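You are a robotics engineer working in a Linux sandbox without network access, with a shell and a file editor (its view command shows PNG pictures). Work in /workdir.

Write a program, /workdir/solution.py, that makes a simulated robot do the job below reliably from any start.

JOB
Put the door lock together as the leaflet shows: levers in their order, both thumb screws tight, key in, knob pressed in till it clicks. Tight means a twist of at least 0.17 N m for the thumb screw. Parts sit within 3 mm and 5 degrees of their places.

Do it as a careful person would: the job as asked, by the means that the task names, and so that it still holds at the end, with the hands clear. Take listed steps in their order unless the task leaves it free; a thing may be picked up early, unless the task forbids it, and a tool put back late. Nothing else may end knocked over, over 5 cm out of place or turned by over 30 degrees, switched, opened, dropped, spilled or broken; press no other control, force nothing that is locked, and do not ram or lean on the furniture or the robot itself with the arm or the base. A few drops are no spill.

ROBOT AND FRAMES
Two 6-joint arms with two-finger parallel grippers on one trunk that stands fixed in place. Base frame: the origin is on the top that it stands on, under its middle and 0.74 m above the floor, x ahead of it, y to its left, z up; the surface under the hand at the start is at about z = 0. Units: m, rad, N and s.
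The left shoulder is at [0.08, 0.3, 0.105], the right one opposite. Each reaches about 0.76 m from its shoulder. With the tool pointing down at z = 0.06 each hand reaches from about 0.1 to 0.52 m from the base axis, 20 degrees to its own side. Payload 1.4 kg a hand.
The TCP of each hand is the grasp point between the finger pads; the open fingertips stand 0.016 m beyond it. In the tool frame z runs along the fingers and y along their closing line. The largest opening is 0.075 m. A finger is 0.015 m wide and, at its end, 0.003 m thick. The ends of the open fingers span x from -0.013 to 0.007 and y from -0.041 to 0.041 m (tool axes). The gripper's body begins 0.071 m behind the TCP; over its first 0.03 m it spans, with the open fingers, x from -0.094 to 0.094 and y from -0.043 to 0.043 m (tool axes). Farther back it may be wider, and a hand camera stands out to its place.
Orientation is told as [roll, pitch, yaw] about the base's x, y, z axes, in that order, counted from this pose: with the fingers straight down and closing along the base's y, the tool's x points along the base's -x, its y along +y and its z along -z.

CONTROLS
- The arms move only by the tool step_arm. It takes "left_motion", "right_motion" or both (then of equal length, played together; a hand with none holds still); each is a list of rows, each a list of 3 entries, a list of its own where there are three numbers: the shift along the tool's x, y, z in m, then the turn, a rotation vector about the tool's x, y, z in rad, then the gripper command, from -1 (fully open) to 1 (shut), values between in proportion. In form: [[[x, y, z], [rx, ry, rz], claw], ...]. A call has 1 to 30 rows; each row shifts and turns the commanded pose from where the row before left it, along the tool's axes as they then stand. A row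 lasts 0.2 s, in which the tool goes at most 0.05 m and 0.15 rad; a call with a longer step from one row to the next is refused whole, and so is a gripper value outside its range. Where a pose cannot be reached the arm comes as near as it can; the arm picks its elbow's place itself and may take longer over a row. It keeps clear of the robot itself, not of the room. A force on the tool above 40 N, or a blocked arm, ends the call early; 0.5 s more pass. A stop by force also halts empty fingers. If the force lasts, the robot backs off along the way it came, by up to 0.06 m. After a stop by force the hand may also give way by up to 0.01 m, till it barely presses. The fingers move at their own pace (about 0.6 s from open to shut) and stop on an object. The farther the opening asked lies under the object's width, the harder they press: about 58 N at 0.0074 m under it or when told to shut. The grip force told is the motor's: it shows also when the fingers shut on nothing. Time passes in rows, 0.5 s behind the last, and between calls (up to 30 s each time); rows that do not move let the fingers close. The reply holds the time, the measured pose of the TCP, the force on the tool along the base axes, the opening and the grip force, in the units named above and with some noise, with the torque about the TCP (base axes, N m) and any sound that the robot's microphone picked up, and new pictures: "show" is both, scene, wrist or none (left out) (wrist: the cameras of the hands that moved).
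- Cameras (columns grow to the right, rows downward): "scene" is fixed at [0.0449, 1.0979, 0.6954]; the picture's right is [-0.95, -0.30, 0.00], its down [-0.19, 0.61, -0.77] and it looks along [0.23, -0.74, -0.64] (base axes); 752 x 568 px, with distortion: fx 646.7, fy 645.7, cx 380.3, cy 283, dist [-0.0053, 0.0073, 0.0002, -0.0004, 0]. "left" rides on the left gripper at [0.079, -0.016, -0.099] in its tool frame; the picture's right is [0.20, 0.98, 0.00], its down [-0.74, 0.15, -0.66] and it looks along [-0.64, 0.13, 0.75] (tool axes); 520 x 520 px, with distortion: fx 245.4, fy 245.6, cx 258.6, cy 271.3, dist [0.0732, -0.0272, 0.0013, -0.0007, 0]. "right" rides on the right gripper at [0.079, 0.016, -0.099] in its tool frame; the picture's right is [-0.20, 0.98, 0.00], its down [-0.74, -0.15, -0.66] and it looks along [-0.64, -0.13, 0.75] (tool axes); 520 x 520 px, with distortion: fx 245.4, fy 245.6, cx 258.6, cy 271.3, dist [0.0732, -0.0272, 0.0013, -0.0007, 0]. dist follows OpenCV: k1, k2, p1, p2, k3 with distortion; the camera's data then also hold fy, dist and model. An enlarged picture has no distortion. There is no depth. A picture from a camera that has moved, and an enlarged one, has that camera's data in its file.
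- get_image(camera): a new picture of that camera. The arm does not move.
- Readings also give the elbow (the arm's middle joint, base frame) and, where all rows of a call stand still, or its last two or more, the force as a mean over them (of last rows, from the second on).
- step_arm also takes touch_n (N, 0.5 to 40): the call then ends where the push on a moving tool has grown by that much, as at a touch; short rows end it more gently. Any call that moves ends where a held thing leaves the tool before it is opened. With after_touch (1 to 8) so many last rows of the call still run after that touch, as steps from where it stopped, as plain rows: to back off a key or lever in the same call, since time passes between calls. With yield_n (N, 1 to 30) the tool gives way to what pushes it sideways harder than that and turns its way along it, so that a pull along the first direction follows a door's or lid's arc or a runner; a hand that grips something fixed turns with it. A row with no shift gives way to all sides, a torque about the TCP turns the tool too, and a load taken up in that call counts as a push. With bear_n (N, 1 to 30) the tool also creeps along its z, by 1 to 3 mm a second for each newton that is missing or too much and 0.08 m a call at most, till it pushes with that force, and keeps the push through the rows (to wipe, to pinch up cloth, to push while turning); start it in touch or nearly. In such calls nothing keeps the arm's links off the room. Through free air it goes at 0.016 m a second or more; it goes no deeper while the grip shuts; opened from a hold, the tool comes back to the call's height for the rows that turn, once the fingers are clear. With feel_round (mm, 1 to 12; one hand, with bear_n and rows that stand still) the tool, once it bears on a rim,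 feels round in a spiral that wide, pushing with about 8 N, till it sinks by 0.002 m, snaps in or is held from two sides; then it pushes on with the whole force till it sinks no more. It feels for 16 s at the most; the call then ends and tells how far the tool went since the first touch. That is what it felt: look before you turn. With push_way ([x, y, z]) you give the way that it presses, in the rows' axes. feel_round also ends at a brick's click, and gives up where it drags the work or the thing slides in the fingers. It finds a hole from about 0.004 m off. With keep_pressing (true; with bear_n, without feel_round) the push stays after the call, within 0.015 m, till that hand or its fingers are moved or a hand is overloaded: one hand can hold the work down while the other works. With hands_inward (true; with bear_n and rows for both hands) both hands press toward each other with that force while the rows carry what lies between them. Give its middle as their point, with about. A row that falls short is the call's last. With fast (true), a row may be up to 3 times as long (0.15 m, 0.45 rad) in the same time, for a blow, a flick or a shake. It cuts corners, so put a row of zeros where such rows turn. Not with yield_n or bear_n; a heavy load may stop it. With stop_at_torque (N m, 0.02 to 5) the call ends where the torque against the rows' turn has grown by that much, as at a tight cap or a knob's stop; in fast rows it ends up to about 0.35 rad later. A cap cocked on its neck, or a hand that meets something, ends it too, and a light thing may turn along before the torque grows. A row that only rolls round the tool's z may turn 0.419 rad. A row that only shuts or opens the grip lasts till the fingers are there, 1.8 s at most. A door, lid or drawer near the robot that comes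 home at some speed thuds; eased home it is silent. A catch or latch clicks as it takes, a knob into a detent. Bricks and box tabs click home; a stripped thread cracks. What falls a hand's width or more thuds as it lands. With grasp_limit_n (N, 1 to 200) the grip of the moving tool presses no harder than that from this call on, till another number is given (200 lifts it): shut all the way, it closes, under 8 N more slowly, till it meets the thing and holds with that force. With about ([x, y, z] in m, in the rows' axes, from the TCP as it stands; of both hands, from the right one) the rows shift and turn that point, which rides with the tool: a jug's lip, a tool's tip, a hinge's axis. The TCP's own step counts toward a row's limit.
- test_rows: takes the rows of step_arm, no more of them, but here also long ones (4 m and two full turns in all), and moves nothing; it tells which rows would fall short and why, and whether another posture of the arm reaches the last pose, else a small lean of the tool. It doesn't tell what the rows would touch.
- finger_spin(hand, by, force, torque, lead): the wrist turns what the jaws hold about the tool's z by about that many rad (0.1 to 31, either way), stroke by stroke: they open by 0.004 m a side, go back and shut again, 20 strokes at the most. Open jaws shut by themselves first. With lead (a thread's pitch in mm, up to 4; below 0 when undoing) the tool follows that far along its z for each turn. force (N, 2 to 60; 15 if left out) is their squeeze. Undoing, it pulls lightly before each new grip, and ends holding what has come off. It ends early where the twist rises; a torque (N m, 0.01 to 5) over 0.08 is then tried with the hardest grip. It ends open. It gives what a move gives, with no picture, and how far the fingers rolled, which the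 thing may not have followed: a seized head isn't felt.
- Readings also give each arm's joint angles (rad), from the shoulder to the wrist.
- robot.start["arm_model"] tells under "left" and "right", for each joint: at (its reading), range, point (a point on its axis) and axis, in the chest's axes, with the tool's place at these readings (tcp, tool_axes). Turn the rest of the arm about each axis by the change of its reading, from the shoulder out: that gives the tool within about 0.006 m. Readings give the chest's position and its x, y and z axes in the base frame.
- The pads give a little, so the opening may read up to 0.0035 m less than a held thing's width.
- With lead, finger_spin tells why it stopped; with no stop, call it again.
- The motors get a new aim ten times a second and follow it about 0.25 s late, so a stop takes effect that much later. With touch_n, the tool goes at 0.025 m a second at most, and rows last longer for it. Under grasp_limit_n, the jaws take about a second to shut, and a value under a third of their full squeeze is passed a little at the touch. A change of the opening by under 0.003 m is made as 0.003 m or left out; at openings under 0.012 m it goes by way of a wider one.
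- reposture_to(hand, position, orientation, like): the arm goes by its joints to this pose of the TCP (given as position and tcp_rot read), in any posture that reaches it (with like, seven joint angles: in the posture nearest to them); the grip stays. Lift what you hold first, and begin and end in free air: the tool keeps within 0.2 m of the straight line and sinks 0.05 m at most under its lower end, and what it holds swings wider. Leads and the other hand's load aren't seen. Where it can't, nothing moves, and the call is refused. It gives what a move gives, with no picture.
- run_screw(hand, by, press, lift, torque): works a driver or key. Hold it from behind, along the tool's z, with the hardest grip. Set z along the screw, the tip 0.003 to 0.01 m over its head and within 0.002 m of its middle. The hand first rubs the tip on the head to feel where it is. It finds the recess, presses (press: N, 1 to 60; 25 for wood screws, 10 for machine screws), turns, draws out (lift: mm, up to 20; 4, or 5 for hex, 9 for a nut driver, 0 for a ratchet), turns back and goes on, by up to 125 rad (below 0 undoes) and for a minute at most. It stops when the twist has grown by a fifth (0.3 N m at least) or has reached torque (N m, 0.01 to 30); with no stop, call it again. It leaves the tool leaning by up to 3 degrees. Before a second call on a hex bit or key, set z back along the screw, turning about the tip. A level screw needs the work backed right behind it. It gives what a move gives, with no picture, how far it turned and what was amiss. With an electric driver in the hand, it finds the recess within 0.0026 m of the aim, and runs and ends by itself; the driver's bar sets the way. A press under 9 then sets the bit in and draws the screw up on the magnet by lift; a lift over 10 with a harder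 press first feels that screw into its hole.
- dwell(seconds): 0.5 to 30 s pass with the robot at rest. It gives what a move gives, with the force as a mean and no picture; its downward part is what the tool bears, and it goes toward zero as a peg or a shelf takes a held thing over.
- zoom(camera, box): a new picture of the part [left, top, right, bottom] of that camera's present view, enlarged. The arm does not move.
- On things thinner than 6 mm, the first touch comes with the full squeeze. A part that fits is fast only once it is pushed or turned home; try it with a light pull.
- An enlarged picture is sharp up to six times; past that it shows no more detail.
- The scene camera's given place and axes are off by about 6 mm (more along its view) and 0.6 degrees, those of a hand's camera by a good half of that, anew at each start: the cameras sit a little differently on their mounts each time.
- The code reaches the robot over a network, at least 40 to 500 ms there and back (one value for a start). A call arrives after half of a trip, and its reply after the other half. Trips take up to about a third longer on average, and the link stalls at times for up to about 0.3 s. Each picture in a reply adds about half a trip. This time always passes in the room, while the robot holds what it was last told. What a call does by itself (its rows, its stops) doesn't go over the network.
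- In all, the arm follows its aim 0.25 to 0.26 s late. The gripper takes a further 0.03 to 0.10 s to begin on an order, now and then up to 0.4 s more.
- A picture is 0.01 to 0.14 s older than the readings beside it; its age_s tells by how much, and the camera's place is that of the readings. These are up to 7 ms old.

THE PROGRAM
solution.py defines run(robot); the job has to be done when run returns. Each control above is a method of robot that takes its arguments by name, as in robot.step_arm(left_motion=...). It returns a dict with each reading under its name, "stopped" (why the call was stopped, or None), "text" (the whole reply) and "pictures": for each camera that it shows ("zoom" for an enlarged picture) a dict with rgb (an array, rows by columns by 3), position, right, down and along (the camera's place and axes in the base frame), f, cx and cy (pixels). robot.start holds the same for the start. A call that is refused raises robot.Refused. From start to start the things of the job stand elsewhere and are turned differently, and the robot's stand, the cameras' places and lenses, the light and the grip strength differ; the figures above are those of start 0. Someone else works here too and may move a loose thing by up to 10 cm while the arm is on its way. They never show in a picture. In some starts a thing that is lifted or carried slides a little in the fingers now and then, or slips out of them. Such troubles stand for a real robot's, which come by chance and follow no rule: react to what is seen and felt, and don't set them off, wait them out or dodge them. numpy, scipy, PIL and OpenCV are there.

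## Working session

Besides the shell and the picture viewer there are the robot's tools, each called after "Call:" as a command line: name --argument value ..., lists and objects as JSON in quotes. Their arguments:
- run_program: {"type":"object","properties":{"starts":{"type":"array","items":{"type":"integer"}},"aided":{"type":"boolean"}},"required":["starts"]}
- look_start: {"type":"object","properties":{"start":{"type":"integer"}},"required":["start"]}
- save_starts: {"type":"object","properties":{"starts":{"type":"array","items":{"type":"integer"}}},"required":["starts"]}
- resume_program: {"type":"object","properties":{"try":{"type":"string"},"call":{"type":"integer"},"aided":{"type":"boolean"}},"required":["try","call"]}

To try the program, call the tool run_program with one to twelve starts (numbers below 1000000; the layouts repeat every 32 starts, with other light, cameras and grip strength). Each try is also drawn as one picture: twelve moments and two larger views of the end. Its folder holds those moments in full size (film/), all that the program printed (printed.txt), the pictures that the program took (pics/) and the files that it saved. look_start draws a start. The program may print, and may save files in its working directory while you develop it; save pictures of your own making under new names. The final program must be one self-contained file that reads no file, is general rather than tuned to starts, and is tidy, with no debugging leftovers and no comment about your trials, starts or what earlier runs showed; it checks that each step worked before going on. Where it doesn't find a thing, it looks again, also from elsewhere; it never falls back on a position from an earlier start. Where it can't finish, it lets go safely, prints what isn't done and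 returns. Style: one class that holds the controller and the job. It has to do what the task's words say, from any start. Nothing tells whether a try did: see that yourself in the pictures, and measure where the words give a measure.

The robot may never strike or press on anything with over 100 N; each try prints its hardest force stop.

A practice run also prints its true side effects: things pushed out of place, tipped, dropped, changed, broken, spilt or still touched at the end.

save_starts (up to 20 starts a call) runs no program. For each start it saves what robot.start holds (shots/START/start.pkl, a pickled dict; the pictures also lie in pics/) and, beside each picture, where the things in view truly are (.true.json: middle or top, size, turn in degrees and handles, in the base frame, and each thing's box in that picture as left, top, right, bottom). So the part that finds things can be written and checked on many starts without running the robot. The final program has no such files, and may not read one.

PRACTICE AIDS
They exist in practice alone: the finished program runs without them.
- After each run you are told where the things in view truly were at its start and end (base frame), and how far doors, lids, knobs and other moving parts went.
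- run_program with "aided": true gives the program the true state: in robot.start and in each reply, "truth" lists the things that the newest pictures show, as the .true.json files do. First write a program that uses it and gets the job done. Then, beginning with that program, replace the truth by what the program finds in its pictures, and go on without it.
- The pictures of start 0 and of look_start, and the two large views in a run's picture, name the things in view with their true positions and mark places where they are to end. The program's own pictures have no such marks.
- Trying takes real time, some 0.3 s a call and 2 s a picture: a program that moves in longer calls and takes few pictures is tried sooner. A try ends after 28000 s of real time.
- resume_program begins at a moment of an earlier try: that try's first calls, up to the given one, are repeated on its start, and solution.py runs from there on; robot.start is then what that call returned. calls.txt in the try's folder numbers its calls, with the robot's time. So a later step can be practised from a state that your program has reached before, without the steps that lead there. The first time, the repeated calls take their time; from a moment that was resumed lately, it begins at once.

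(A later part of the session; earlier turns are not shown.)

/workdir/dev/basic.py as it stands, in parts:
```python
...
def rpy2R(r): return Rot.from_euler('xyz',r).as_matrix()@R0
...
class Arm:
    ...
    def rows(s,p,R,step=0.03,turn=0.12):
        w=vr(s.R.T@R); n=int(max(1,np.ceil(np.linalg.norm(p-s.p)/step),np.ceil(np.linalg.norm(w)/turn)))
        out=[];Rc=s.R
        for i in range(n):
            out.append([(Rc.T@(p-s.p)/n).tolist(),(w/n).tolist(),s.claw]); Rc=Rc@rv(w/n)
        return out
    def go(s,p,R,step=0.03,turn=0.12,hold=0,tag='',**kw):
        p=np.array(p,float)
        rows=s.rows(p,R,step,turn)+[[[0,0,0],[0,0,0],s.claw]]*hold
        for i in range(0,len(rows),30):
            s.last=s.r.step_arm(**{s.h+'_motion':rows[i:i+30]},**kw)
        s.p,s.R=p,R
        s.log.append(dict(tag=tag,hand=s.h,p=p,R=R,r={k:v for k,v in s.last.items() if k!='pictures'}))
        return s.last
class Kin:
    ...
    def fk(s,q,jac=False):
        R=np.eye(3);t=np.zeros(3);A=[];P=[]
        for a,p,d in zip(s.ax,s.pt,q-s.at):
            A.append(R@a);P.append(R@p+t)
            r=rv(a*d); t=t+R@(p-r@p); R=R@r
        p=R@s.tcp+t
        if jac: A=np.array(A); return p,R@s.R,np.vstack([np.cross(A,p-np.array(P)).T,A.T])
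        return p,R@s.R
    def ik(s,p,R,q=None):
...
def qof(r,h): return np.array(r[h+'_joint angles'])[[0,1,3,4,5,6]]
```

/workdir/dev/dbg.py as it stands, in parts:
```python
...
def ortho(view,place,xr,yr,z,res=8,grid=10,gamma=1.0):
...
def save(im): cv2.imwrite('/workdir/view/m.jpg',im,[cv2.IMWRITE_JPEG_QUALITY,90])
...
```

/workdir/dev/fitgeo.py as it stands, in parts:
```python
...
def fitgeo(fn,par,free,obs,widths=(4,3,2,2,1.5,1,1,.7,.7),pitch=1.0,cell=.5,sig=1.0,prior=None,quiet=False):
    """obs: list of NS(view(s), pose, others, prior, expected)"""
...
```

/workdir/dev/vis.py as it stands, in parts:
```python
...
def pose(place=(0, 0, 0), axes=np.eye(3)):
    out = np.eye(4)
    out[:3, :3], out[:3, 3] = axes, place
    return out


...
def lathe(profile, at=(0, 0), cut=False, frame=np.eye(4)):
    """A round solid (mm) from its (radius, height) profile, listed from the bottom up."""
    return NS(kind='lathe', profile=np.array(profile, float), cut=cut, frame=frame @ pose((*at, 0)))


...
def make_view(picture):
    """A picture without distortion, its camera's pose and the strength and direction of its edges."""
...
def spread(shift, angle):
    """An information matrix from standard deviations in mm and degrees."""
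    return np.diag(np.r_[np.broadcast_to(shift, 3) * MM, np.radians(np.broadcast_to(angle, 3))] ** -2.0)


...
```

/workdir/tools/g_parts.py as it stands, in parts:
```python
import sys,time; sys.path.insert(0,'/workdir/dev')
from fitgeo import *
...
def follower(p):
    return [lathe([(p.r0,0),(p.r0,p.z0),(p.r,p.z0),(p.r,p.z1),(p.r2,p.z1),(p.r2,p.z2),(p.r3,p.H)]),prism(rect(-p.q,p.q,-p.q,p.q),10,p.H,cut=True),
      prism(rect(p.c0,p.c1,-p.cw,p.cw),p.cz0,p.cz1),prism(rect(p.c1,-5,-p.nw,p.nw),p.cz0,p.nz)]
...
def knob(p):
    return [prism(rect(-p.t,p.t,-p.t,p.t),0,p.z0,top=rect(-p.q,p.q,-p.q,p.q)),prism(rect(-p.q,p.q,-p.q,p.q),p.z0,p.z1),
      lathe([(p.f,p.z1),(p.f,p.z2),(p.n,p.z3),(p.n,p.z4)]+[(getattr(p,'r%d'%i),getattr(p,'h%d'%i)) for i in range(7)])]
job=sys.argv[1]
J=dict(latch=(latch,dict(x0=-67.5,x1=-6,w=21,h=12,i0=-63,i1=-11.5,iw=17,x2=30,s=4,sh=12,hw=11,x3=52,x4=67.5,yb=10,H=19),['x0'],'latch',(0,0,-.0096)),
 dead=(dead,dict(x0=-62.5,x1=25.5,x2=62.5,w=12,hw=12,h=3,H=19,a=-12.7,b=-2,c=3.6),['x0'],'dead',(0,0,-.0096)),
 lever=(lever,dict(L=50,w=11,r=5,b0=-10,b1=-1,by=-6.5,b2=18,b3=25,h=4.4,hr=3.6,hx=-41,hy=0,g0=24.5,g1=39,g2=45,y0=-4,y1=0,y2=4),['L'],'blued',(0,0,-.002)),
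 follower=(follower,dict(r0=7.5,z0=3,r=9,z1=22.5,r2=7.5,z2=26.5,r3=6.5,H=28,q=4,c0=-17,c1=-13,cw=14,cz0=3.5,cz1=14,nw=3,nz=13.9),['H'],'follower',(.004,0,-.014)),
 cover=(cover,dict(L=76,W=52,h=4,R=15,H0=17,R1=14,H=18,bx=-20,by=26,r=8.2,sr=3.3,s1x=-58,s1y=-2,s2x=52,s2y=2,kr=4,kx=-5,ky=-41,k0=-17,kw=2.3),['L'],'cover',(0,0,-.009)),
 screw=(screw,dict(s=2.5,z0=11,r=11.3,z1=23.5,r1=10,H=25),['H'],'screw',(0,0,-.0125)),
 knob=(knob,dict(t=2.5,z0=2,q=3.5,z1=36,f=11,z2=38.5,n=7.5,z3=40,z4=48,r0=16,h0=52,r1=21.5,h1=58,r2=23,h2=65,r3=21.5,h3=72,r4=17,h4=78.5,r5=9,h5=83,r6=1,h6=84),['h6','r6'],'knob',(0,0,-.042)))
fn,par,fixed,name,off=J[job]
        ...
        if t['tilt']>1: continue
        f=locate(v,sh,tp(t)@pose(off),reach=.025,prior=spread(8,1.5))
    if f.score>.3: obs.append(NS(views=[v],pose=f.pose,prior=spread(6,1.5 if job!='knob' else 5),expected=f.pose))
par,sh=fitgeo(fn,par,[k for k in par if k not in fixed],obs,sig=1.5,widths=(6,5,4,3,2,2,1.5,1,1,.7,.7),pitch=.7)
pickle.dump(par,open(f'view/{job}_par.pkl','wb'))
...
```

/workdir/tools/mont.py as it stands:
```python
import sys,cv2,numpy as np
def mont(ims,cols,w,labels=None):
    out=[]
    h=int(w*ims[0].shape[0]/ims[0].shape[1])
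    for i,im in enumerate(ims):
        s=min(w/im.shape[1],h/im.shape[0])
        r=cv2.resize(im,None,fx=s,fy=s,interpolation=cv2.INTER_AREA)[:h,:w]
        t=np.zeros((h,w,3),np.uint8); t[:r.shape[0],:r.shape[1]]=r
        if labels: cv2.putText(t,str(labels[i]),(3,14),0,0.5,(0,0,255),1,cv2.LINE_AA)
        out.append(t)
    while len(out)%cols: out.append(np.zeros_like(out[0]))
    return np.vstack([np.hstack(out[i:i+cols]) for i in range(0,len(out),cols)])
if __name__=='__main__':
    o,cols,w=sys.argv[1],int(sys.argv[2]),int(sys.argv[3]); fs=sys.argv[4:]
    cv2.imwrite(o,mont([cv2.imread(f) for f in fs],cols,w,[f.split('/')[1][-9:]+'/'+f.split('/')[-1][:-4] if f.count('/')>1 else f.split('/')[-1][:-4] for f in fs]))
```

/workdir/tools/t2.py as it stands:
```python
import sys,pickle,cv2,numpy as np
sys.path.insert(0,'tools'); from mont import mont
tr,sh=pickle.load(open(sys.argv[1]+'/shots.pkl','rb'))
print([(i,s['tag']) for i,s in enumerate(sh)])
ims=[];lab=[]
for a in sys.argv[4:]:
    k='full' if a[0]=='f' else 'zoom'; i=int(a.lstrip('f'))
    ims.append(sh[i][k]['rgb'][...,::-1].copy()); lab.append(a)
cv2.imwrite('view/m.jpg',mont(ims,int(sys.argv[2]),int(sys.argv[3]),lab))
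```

View /workdir/view/m.jpg

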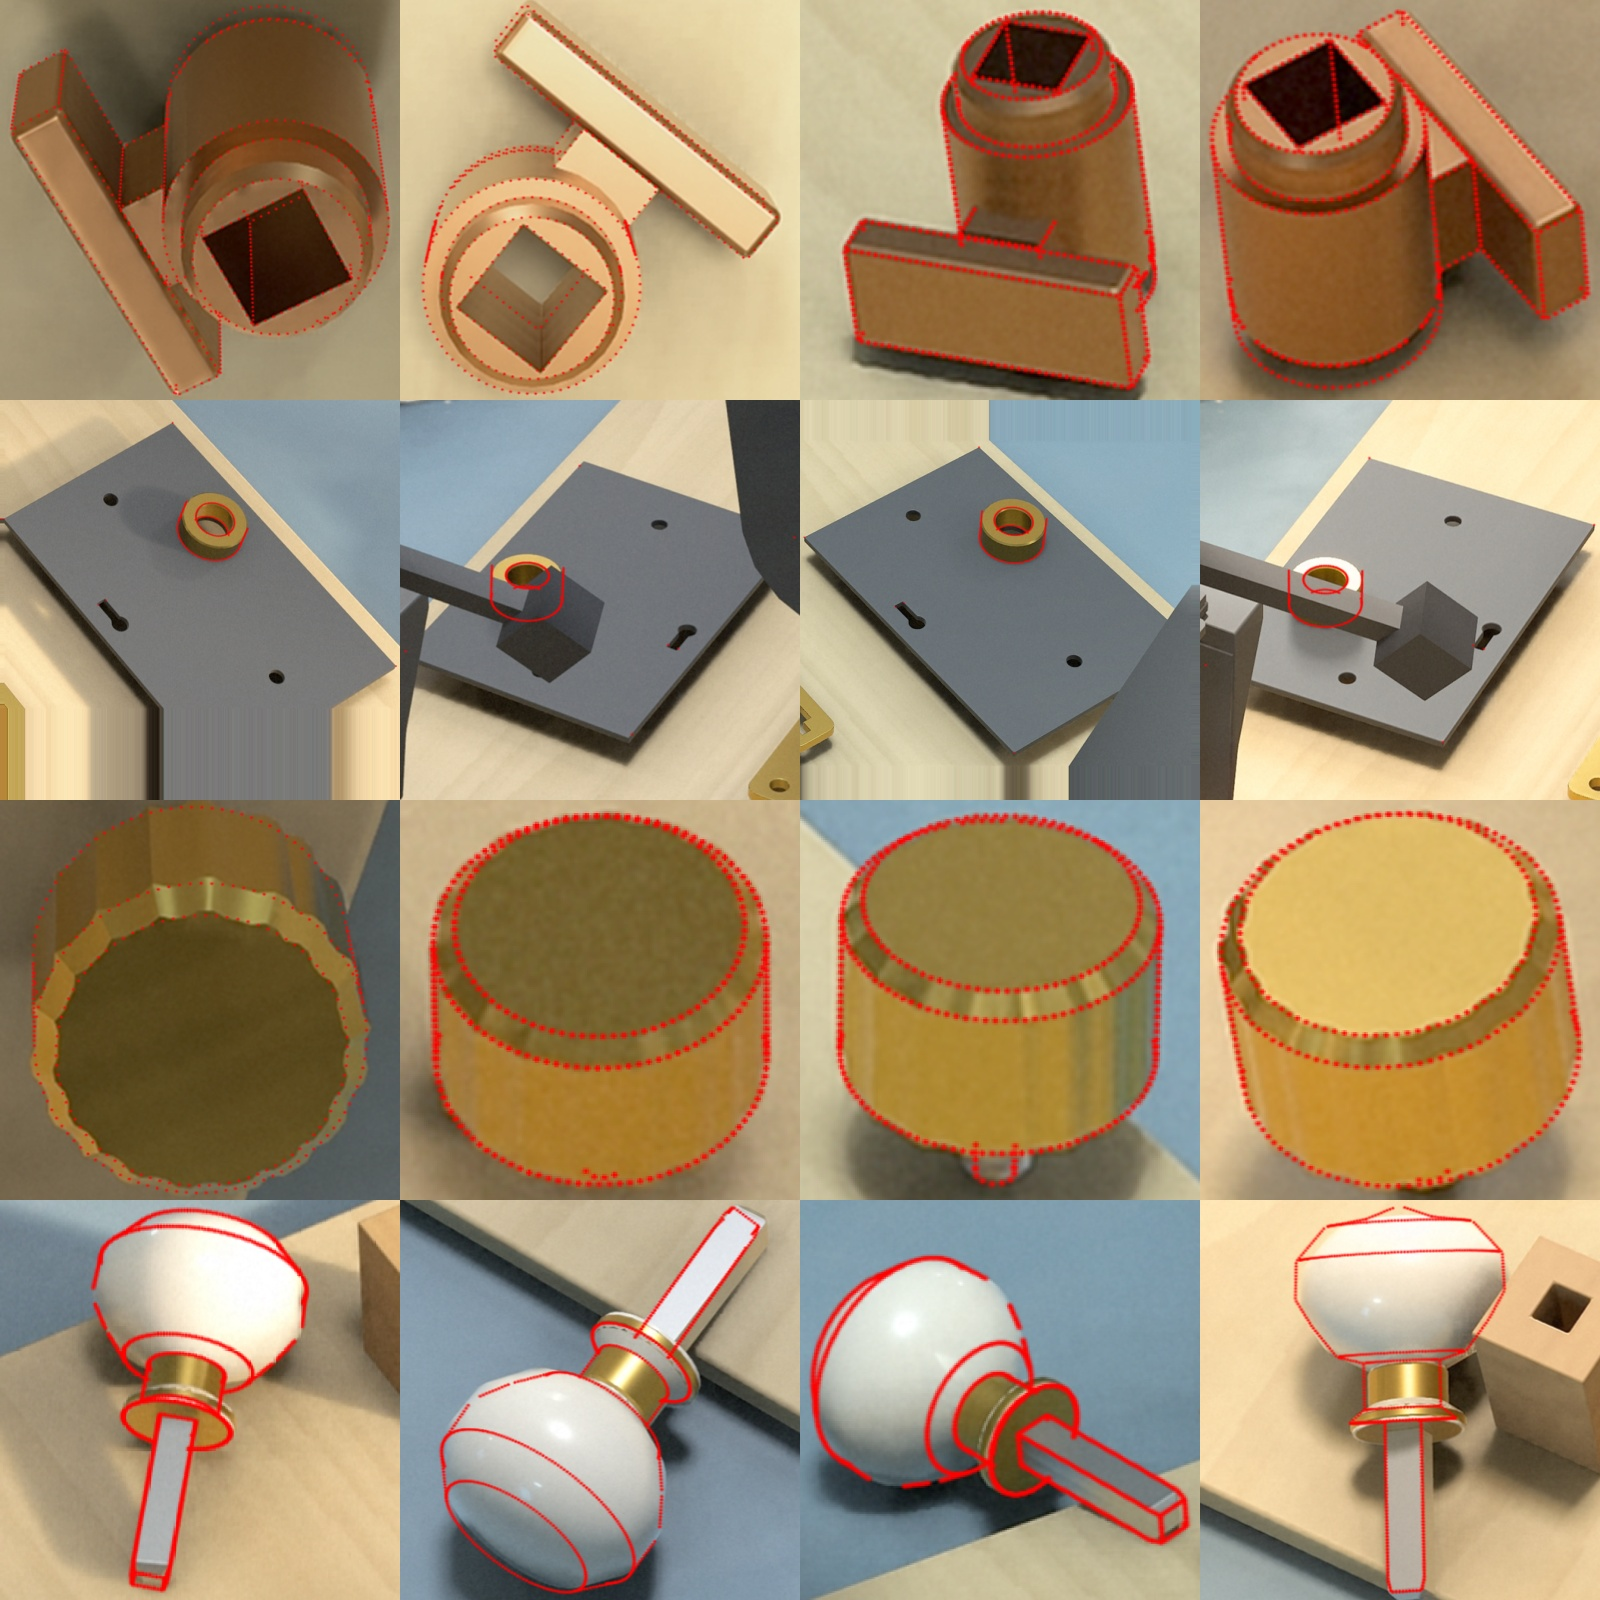

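```bash
cd /workdir; python3 - <<'E'
s=open('tools/g_parts.py').read()
s=s.replace("[(getattr(p,'r%d'%i),getattr(p,'h%d'%i)) for i in range(7)]","[(p.R*np.cos(a),p.C+p.A*np.sin(a)) for a in np.radians(np.linspace(-65,85,16))]")
s=s.replace("lathe([(p.f,p.z1),(p.f,p.z2),(p.n,p.z3),(p.n,p.z4)]","lathe([(p.f,p.z1),(p.f,p.z2),(p.n,p.z3),(p.n,p.C-p.A*.9064)]")
s=s.replace("dict(t=2.5,z0=2,q=3.5,z1=36,f=11,z2=38.5,n=7.5,z3=40,z4=48,r0=16,h0=52,r1=21.5,h1=58,r2=23,h2=65,r3=21.5,h3=72,r4=17,h4=78.5,r5=9,h5=83,r6=1,h6=84),['h6','r6']","dict(t=2.8,z0=2,q=3.9,z1=35.5,f=11.5,z2=38,n=8,z3=40,R=23,C=66,A=18),['R']")
s=s.replace("sig=1.5,widths=(6,5,4,3,2,2,1.5,1,1,.7,.7)","sig=.5,widths=(2.5,2,2,1.5,1.5,1,1,.7,.7)")
s=s.replace("h=4,R=15,H0=17,R1=14,H=18,bx=-20,by=26,r=8.2,sr=3.3","h=3,R=15,H0=14.3,R1=14.2,H=15,bx=-20,by=26,r=8.9,sr=3.4").replace("k0=-17,","k0=-17.6,")
s=s.replace("dict(x0=-62.5,x1=25.5,x2=62.5,w=12,hw=12,h=3,H=19,","dict(x0=-62.5,x1=25.5,x2=62.5,w=11.8,hw=11.8,h=3,H=19,")
s=s.replace("r0=7.5,z0=3,r=9,z1=22.5,r2=7.5,z2=26.5,r3=6.5,H=28,q=4,c0=-17,c1=-13,cw=14,cz0=3.5,cz1=14,nw=3,nz=13.9","r0=7.5,z0=3,r=9,z1=22.9,r2=7.5,z2=26.8,r3=6.6,H=28,q=4.3,c0=-16.7,c1=-12.3,cw=13.9,cz0=3.3,cz1=14.6,nw=4,nz=14.6").replace("p.q),10,p.H","p.q),0,p.H")
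s=s.replace("prior=spread(8,1.5))","prior=spread(8,1.5),n=6)")
open('tools/g_parts.py','w').write(s)
E
(for j in dead lever follower; do echo $j; python3 tools/g_parts.py $j; done > view/o1.txt 2>&1 &  for j in cover knob; do echo $j; python3 tools/g_parts.py $j; done > view/o2.txt 2>&1; wait); cat view/o1.txt view/o2.txt
python3 -c "
import cv2,numpy as np
cv2.imwrite('view/m.jpg',np.vstack([cv2.imread(f'view/g_{j}.png') for j in ('dead','lever','knob')]))"
```

```text
dead
scores [0.65 0.8  0.52 0.68 0.81]
x1=25.08(0.2), x2=62.21(0.3), w=11.94, hw=11.79, h=3.84, H=18.87(0.1), a=-13.23(0.1), b=-2.60(0.1), c=3.77
lever
scores [0.71 0.72 0.82 0.67 0.69 0.8  0.75 0.57 0.8 ]
w=10.96, r=4.87, b0=-10.38(0.2), b1=-0.34(0.2), by=-6.50, b2=17.79(0.1), b3=25.95(0.1), h=4.32, hr=3.65, hx=-41.09, hy=0.00, g0=24.40, g1=39.44, g2=44.95, y0=-4.16, y1=-0.15, y2=4.14
follower
scores [0.62 0.78 0.73 0.49 0.77 0.62 0.66 0.61 0.62]
r0=8.72, z0=3.00(0.5), r=8.95, z1=22.80, r2=7.44, z2=26.79(0.3), r3=6.57, q=4.34, c0=-16.89, c1=-12.52, cw=13.88, cz0=3.08(0.1), cz1=14.86, nw=4.07, nz=15.15
cover
scores [0.75 0.57 0.67 0.72]
W=51.98, h=2.98, R=14.79, H0=14.25(0.4), R1=14.38, H=15.08, bx=-20.06, by=26.13, r=8.89, sr=3.50, s1x=-58.07, s1y=-1.96, s2x=52.18, s2y=2.04, kr=3.89, kx=-4.93, ky=-41.03, k0=-18.54, kw=2.34
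knob
scores [0.49 0.63 0.45 0.55]
t=4.00, z0=0.00, q=3.96, z1=35.93, f=12.01, z2=38.08, n=8.46, z3=40.88(0.1), C=66.96(0.1), A=17.74
```

View /workdir/view/m.jpg

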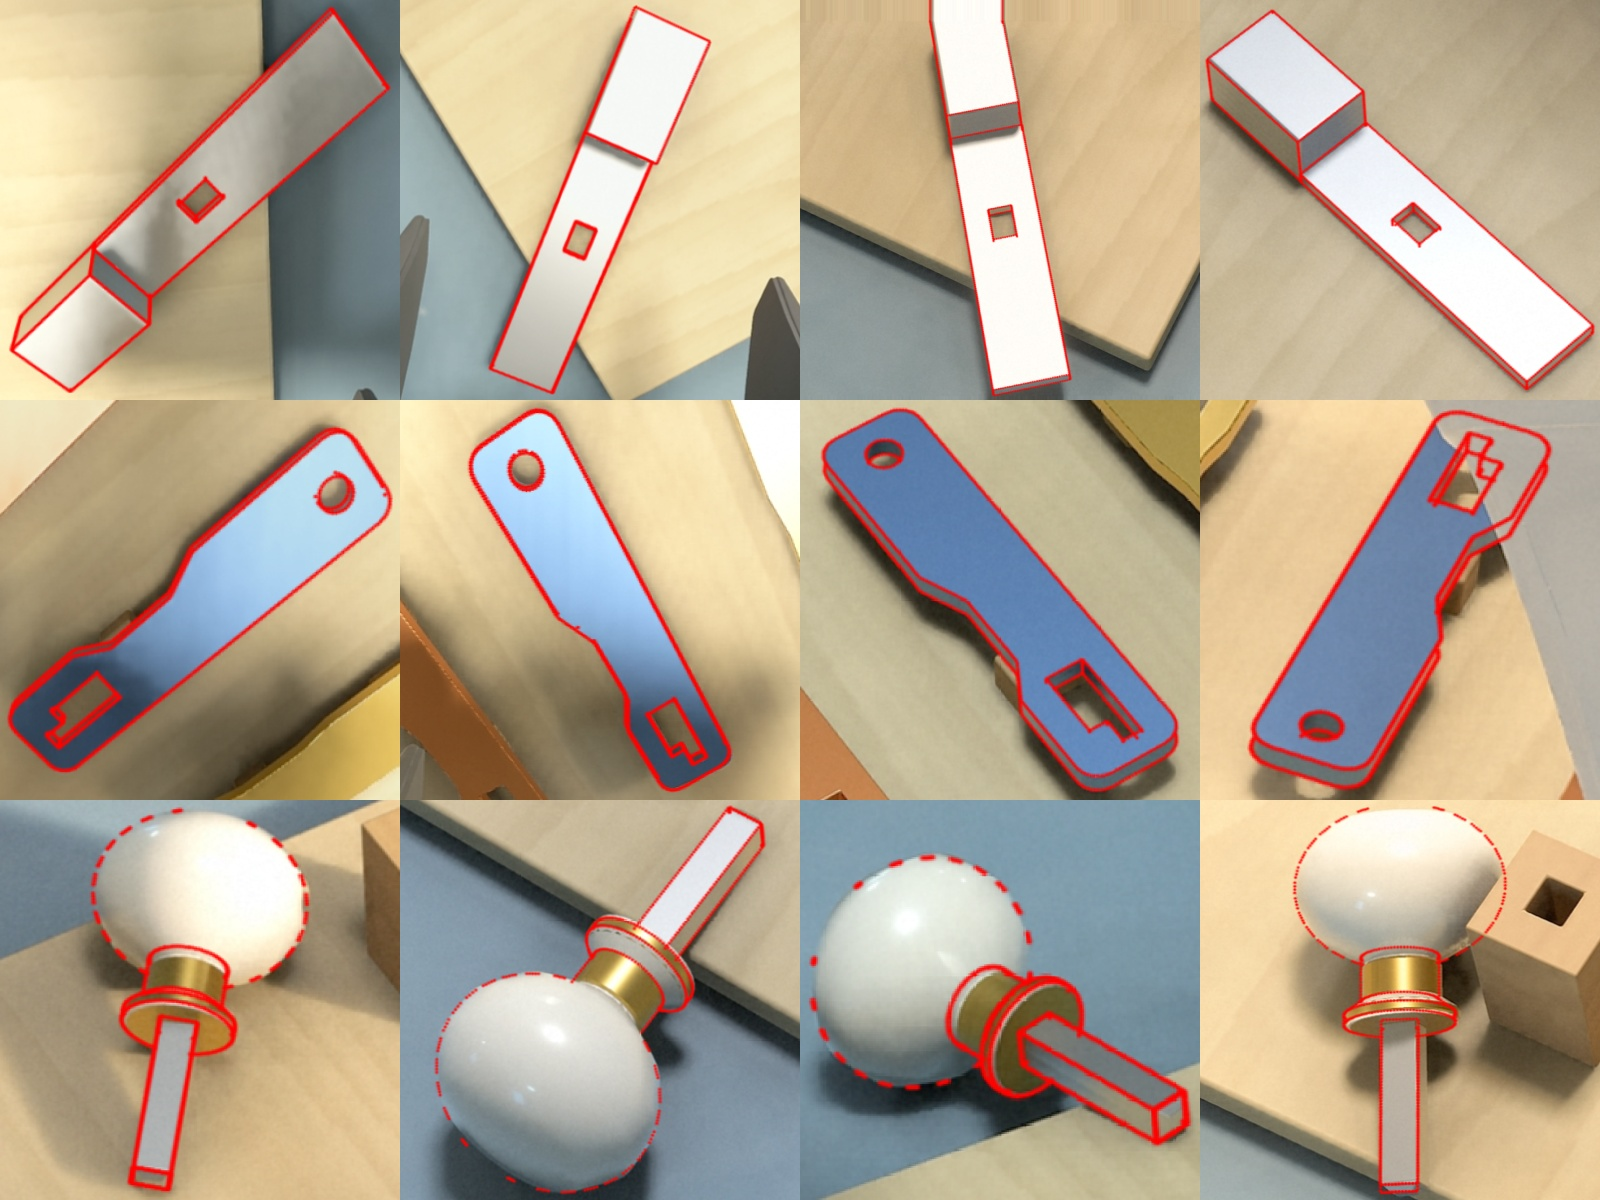

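```bash
cd /workdir
python3 - <<'E'
import sys; sys.path.insert(0,'/workdir/dev')
from dbg import *
im=cv2.imread('runs/004_start1/pics/006_zoom.png')
src=np.float32([[471,190],[635,306],[550,480],[390,355]]); k=5
dst=np.float32([[-76,52],[76,52],[76,-52],[-76,-52]])*[k,-k]+[90*k,60*k]
o=cv2.warpPerspective(im,cv2.getPerspectiveTransform(src,np.float32(dst)),(195*k,120*k),flags=cv2.INTER_CUBIC)
for x in range(-80,101,10): cv2.line(o,((x+90)*k,0),((x+90)*k,999),(0,255,255),1) if x>70 or x in(-20,) else None; cv2.putText(o,str(x),((x+90)*k,12),0,.4,(0,0,255))
cv2.imwrite('view/m1.jpg',o)
E
cat > solution.py <<'E'
import sys; sys.path.insert(0,'/workdir/dev')
from basic import *
def run(robot):
    log=[]; shots=[]
    A={h:Arm(robot,h,log) for h in ('left','right')}; KK={h:Kin(robot.start,h) for h in A}
    def goto(h,p,rpy):
        a,K=A[h],KK[h]
        R=rpy2R(np.radians(rpy)); q,ok=K.ik(np.array(p),R)
        if not ok: print('no ik',p,rpy); return False
        q0,_=K.ik(a.p,a.R,qof(a.last,h))
        n=int(np.abs(q-q0).max()/0.08)+1; rows=[]
        for i in range(1,n+1):
            pp,RR=K.fk(q0+(q-q0)*i/n); 
            rows+=a.rows(pp,RR,0.045,0.14); a.p,a.R=pp,RR
        for i in range(0,len(rows),30): a.last=robot.step_arm(**{h+'_motion':rows[i:i+30]})
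        a.go(a.p,a.R,hold=1)
        if a.last['stopped']: print(a.last['stopped'])
        return True
    def snap(tag,cam,P,rad):
        r=robot.get_image(camera=cam); p=r['pictures'][cam]; H,W=p['rgb'].shape[:2]
        d=np.array(P)-p['position']; z=d@p['along']
        c=np.array([p['cx']+p['f']*(d@p['right'])/z, p['cy']+p['f']*(d@p['down'])/z]); h=min(259,p['f']*rad/z)
        c=np.clip(c,h,np.array([W,H])-h)
        zz=robot.zoom(camera=cam,box=[int(c[0]-h),int(c[1]-h),int(c[0]+h),int(c[1]+h)])['pictures']['zoom']
        shots.append(dict(tag=tag,full=p,zoom=zz,r={k:v for k,v in A['left'].last.items() if k!='pictures'}))
    goto('right',[0.38,-0.15,0.15],[0,-30,60])
    goto('right',[0.36,-0.02,0.2],[0,-115,90])
    for yaw,claw in ((0,-1),(90,-1),(-90,-1),(-90,1),(45,0),(-45,0)):
        A['left'].claw=claw
        goto('left',[0.36,0.2,0.13],[0,0,yaw]); p=A['left'].p
        snap('body%d'%yaw,'right',p+[0,0,.07],.16); snap('tips%d'%yaw,'right',p+[0,0,.02],.07)
    goto('right',[0.38,-0.15,0.15],[0,-30,60])
    goto('right',[0.4,-0.3,0.12],[0,0,0])
    goto('left',[0.186,0.63,0.12],[0,0,0])
    for P in ([.56,.42,.06],[.56,.55,.06],[.62,.5,.19],[.62,.6,.19],[.62,.42,.19],[.59,.6,.12],[.59,.5,.12]): snap('leaf','scene',P,.075)
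    pickle.dump((None,shots),open('shots.pkl','wb'))
E
```

```text
(no output)
```

Call:
run_program --starts '[22]'

```text
start 22: the program ran to its end; ended at 73 s after 59 calls; force stops 0; side effects: none; picture: runs/008_start22/film.png
truly, at the start (base frame, m): latch bolt middle [0.435, 0.495, 0.022], turned -90.0 degrees; spindle follower middle [0.301, 0.435, 0.026], turned 41.0 degrees; coil spring middle [0.422, 0.2, 0.018], turned -30.0 degrees; dead bolt middle [0.4, 0.705, 0.016], turned -115.0 degrees; brass lock lever middle [0.31, 0.064, 0.023], turned -90.0 degrees; copper lock lever middle [0.2, 0.064, 0.023], turned -90.0 degrees; blued lock lever middle [0.255, 0.064, 0.023], turned -90.0 degrees; lock cover middle [0.425, 0.035, 0.03], turned -90.0 degrees; door key middle [0.205, 0.198, 0.05], turned -90.0 degrees; thumb screw middle [0.483, 0.276, 0.025], turned -77.0 degrees; thumb screw middle [0.122, 0.374, 0.013], turned 101.0 degrees; door knob middle [0.315, 0.668, 0.02], turned -70.0 degrees; striped cloth middle [0.626, -0.116, 0.026], its own corners [[0.558, -0.107, 0.001], [0.621, -0.235, 0.001], [0.604, -0.209, 0.057], [0.653, 0.046, 0.001]], 18% lying open; lock case middle [0.33, 0.25, 0.026], turned -90.0 degrees; lock parts board middle [0.33, 0.25, 0.026], turned -90.0 degrees; door lock leaflet middle [0.614, 0.543, 0.133], turned -90.0 degrees
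truly, at the end (base frame, m): latch bolt middle [0.435, 0.495, 0.022], turned -90.0 degrees; spindle follower middle [0.301, 0.435, 0.026], turned 41.0 degrees; coil spring middle [0.422, 0.2, 0.018], turned -30.0 degrees; dead bolt middle [0.4, 0.705, 0.016], turned -115.0 degrees; brass lock lever middle [0.31, 0.064, 0.023], turned -90.0 degrees; copper lock lever middle [0.2, 0.064, 0.023], turned -90.0 degrees; blued lock lever middle [0.255, 0.064, 0.023], turned -90.0 degrees; lock cover middle [0.425, 0.035, 0.03], turned -90.0 degrees; door key middle [0.205, 0.198, 0.05], turned -90.0 degrees; thumb screw middle [0.483, 0.276, 0.025], turned -77.0 degrees; thumb screw middle [0.122, 0.374, 0.013], turned 101.0 degrees; door knob middle [0.315, 0.668, 0.02], turned -70.0 degrees; striped cloth middle [0.626, -0.116, 0.026], its own corners [[0.558, -0.107, 0.001], [0.621, -0.235, 0.001], [0.604, -0.209, 0.057], [0.653, 0.046, 0.001]], 18% lying open; lock case middle [0.33, 0.25, 0.026], turned -90.0 degrees; lock parts board middle [0.33, 0.25, 0.026], turned -90.0 degrees; door lock leaflet middle [0.614, 0.543, 0.133], turned -90.0 degrees
no ik [0.36, -0.02, 0.2] [0, -115, 90]
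```

```bash
cd /workdir; python3 tools/t2.py runs/008_start22 3 520 0 1 2 3 5 7
```

```text
[(0, 'body0'), (1, 'tips0'), (2, 'body90'), (3, 'tips90'), (4, 'body-90'), (5, 'tips-90'), (6, 'body-90'), (7, 'tips-90'), (8, 'body45'), (9, 'tips45'), (10, 'body-45'), (11, 'tips-45'), (12, 'leaf'), (13, 'leaf'), (14, 'leaf'), (15, 'leaf'), (16, 'leaf'), (17, 'leaf'), (18, 'leaf')]
```

View /workdir/view/m.jpg

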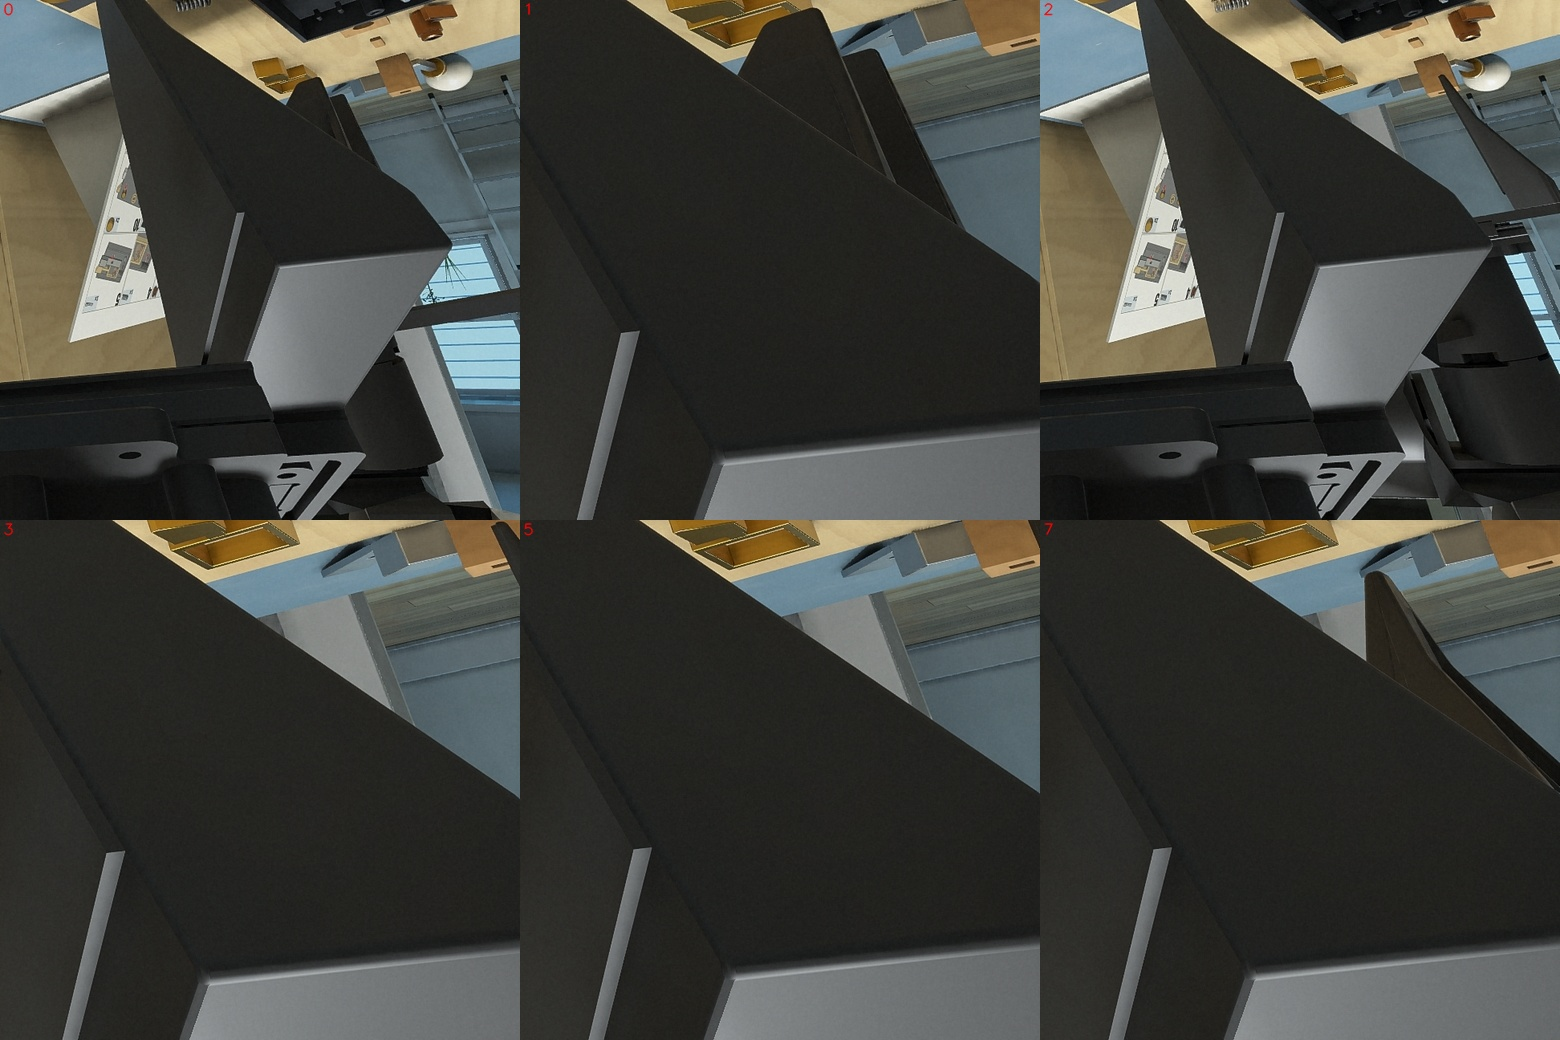

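View /workdir/view/m1.jpg

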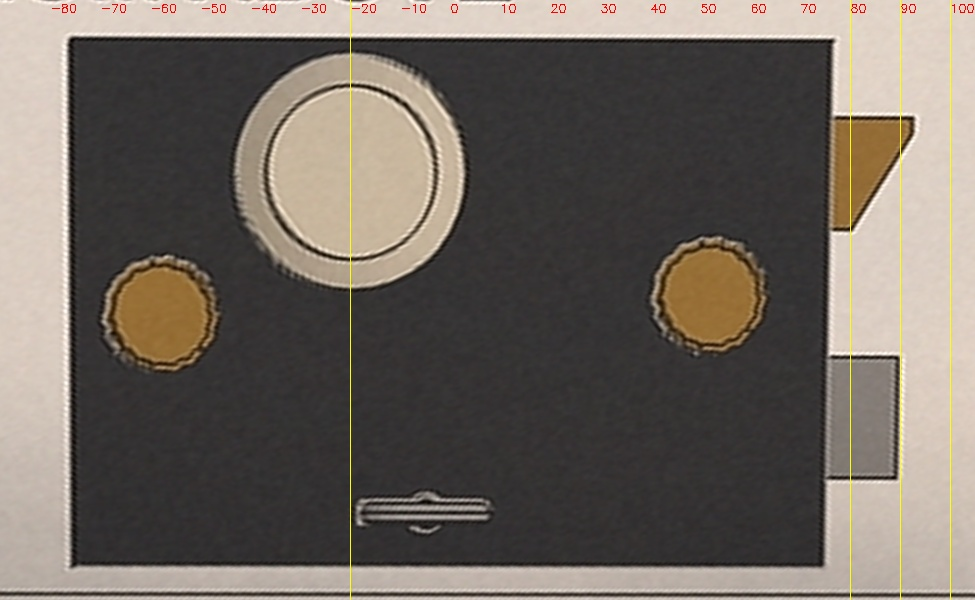

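```bash
cd /workdir
python3 - <<'E'
s=open('solution.py').read()
i=s.index("    goto('right',[0.38,-0.15,0.15]")
s=s[:i].replace("R=rpy2R(np.radians(rpy));","R=rpy2R(np.radians(rpy)) if np.ndim(rpy)==1 else rpy;")+'''
    eye=robot.start['pictures']['scene']['position']
    goto('right',[0.25,-0.5,0.12],[0,0,0])
    P=np.array([0.40,0.3,0.12]); d=P+[0,0,.04]-eye; d/=np.linalg.norm(d); side=np.cross(d,[0,0,1]); side/=np.linalg.norm(side); dn=np.cross(d,side)
    for tag,R,claw in (('y',np.c_[-side,d,dn],-1),('x',np.c_[-d,-side,dn],-1),('xs',np.c_[-d,-side,dn],1)):
        if np.linalg.det(R)<0: R[:,0]*=-1
        A['left'].claw=claw
        for p in (P,P+[0,0,-.02],P+[-.03,-.03,-.02]):
            if goto('left',p,R): break
        A['left'].go(A['left'].p,A['left'].R,hold=5)
        p=A['left'].p
        snap('body','scene',p-R[:,2]*.09,.16); snap('tips','scene',p-R[:,2]*.025,.07)
    pickle.dump((None,shots),open('shots.pkl','wb'))
'''
open('solution.py','w').write(s)
E
python3 tools/t2.py runs/008_start22 2 700 14 17
```

```text
[(0, 'body0'), (1, 'tips0'), (2, 'body90'), (3, 'tips90'), (4, 'body-90'), (5, 'tips-90'), (6, 'body-90'), (7, 'tips-90'), (8, 'body45'), (9, 'tips45'), (10, 'body-45'), (11, 'tips-45'), (12, 'leaf'), (13, 'leaf'), (14, 'leaf'), (15, 'leaf'), (16, 'leaf'), (17, 'leaf'), (18, 'leaf')]
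```

Call:
run_program --starts '[27]'

```text
start 27: the program ran to its end; ended at 10 s after 17 calls; force stops 0; side effects: none; picture: runs/009_start27/film.png
truly, at the start (base frame, m): latch bolt middle [0.505, 0.498, 0.022], turned -81.0 degrees; spindle follower middle [0.424, 0.417, 0.027], turned 14.0 degrees; coil spring middle [0.178, 0.389, 0.006], turned -3.0 degrees; dead bolt middle [0.339, 0.491, 0.022], turned 49.0 degrees; brass lock lever middle [0.36, 0.064, 0.023], turned -90.0 degrees; copper lock lever middle [0.25, 0.064, 0.023], turned -90.0 degrees; blued lock lever middle [0.305, 0.064, 0.023], turned -90.0 degrees; lock cover middle [0.475, 0.035, 0.03], turned -90.0 degrees; door key middle [0.255, 0.198, 0.05], turned -90.0 degrees; thumb screw middle [0.248, 0.489, 0.025], turned -115.0 degrees; thumb screw middle [0.572, 0.235, 0.013], turned 172.0 degrees; door knob middle [0.336, 0.642, 0.024], turned 149.0 degrees; striped cloth middle [0.676, -0.116, 0.026], its own corners [[0.608, -0.107, 0.001], [0.671, -0.235, 0.001], [0.654, -0.209, 0.057], [0.703, 0.046, 0.001]], 18% lying open; lock case middle [0.38, 0.25, 0.026], turned -90.0 degrees; lock parts board middle [0.38, 0.25, 0.026], turned -90.0 degrees
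truly, at the end (base frame, m): latch bolt middle [0.505, 0.498, 0.022], turned -81.0 degrees; spindle follower middle [0.424, 0.417, 0.027], turned 14.0 degrees; coil spring middle [0.178, 0.389, 0.006], turned -3.0 degrees; dead bolt middle [0.339, 0.491, 0.022], turned 49.0 degrees; brass lock lever middle [0.36, 0.064, 0.023], turned -90.0 degrees; copper lock lever middle [0.25, 0.064, 0.023], turned -90.0 degrees; blued lock lever middle [0.305, 0.064, 0.023], turned -90.0 degrees; lock cover middle [0.475, 0.035, 0.03], turned -90.0 degrees; door key middle [0.255, 0.198, 0.05], turned -90.0 degrees; thumb screw middle [0.248, 0.489, 0.025], turned -115.0 degrees; thumb screw middle [0.572, 0.235, 0.013], turned 172.0 degrees; door knob middle [0.336, 0.642, 0.024], turned 149.0 degrees; lock case middle [0.38, 0.25, 0.026], turned -90.0 degrees; lock parts board middle [0.38, 0.25, 0.026], turned -90.0 degrees
no ik [0.4  0.3  0.12] [[-0.77063502  0.55575021 -0.31187076]
 [ 0.63727676  0.672048   -0.37713368]
 [-0.         -0.48938041 -0.87207042]]
no ik [0.4 0.3 0.1] [[-0.77063502  0.55575021 -0.31187076]
 [ 0.63727676  0.672048   -0.37713368]
 [-0.         -0.48938041 -0.87207042]]
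no ik [0.37 0.27 0.1 ] [[-0.77063502  0.55575021 -0.31187076]
 [ 0.63727676  0.672048   -0.37713368]
 [-0.         -0.48938041 -0.87207042]]
no ik [0.4  0.3  0.12] [[-0.55575021 -0.77063502 -0.31187076]
 [-0.672048    0.63727676 -0.37713368]
 [ 0.48938041 -0.         -0.87207042]]
no ik [0.4 0.3 0.1] [[-0.55575021 -0.77063502 -0.31187076]
 [-0.672048    0.63727676 -0.37713368]
 [ 0.48938041 -0.         -0.87207042]]
no ik [0.37 0.27 0.1 ] [[-0.55575021 -0.77063502 -0.31187076]
 [-0.672048    0.63727676 -0.37713368]
 [ 0.48938041 -0.         -0.87207042]]
no ik [0.4  0.3  0.12] [[-0.55575021 -0.77063502 -0.31187076]
 [-0.672048    0.63727676 -0.37713368]
 [ 0.48938041 -0.         -0.87207042]]
no ik [0.4 0.3 0.1] [[-0.55575021 -0.77063502 -0.31187076]
 [-0.672048    0.63727676 -0.37713368]
 [ 0.48938041 -0.         -0.87207042]]
no ik [0.37 0.27 0.1 ] [[-0.55575021 -0.77063502 -0.31187076]
 [-0.672048    0.63727676 -0.37713368]
 [ 0.48938041 -0.         -0.87207042]]
```

```bash
cd /workdir; cp view/m.jpg view/m1.jpg; python3 - <<'E'
import sys; sys.path.insert(0,'/workdir/dev')
from dbg import *
from basic import rpy2R
tr,sh=pickle.load(open('runs/009_start27/shots.pkl','rb')); ims=[]
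for i,s in enumerate(sh[:4]):
    v=make_view(s['zoom']); T=pose(s['r']['left_position'],rpy2R(s['r']['left_tcp_rot']))
    F=T@pose((0,0,0),np.c_[X,-Z,Y] if i<2 else np.c_[Y,-Z,-X])
    if i%2==0: ims.append(ortho(v,F,(-130,130),(-40,220),0,res=3,grid=20,gamma=.5))
    else: ims.append(ortho(v,F,(-65,65),(-35,95),0,res=6,grid=10,gamma=.5))
save(mont(ims,2,780))
E
```

```text
(no output)
```

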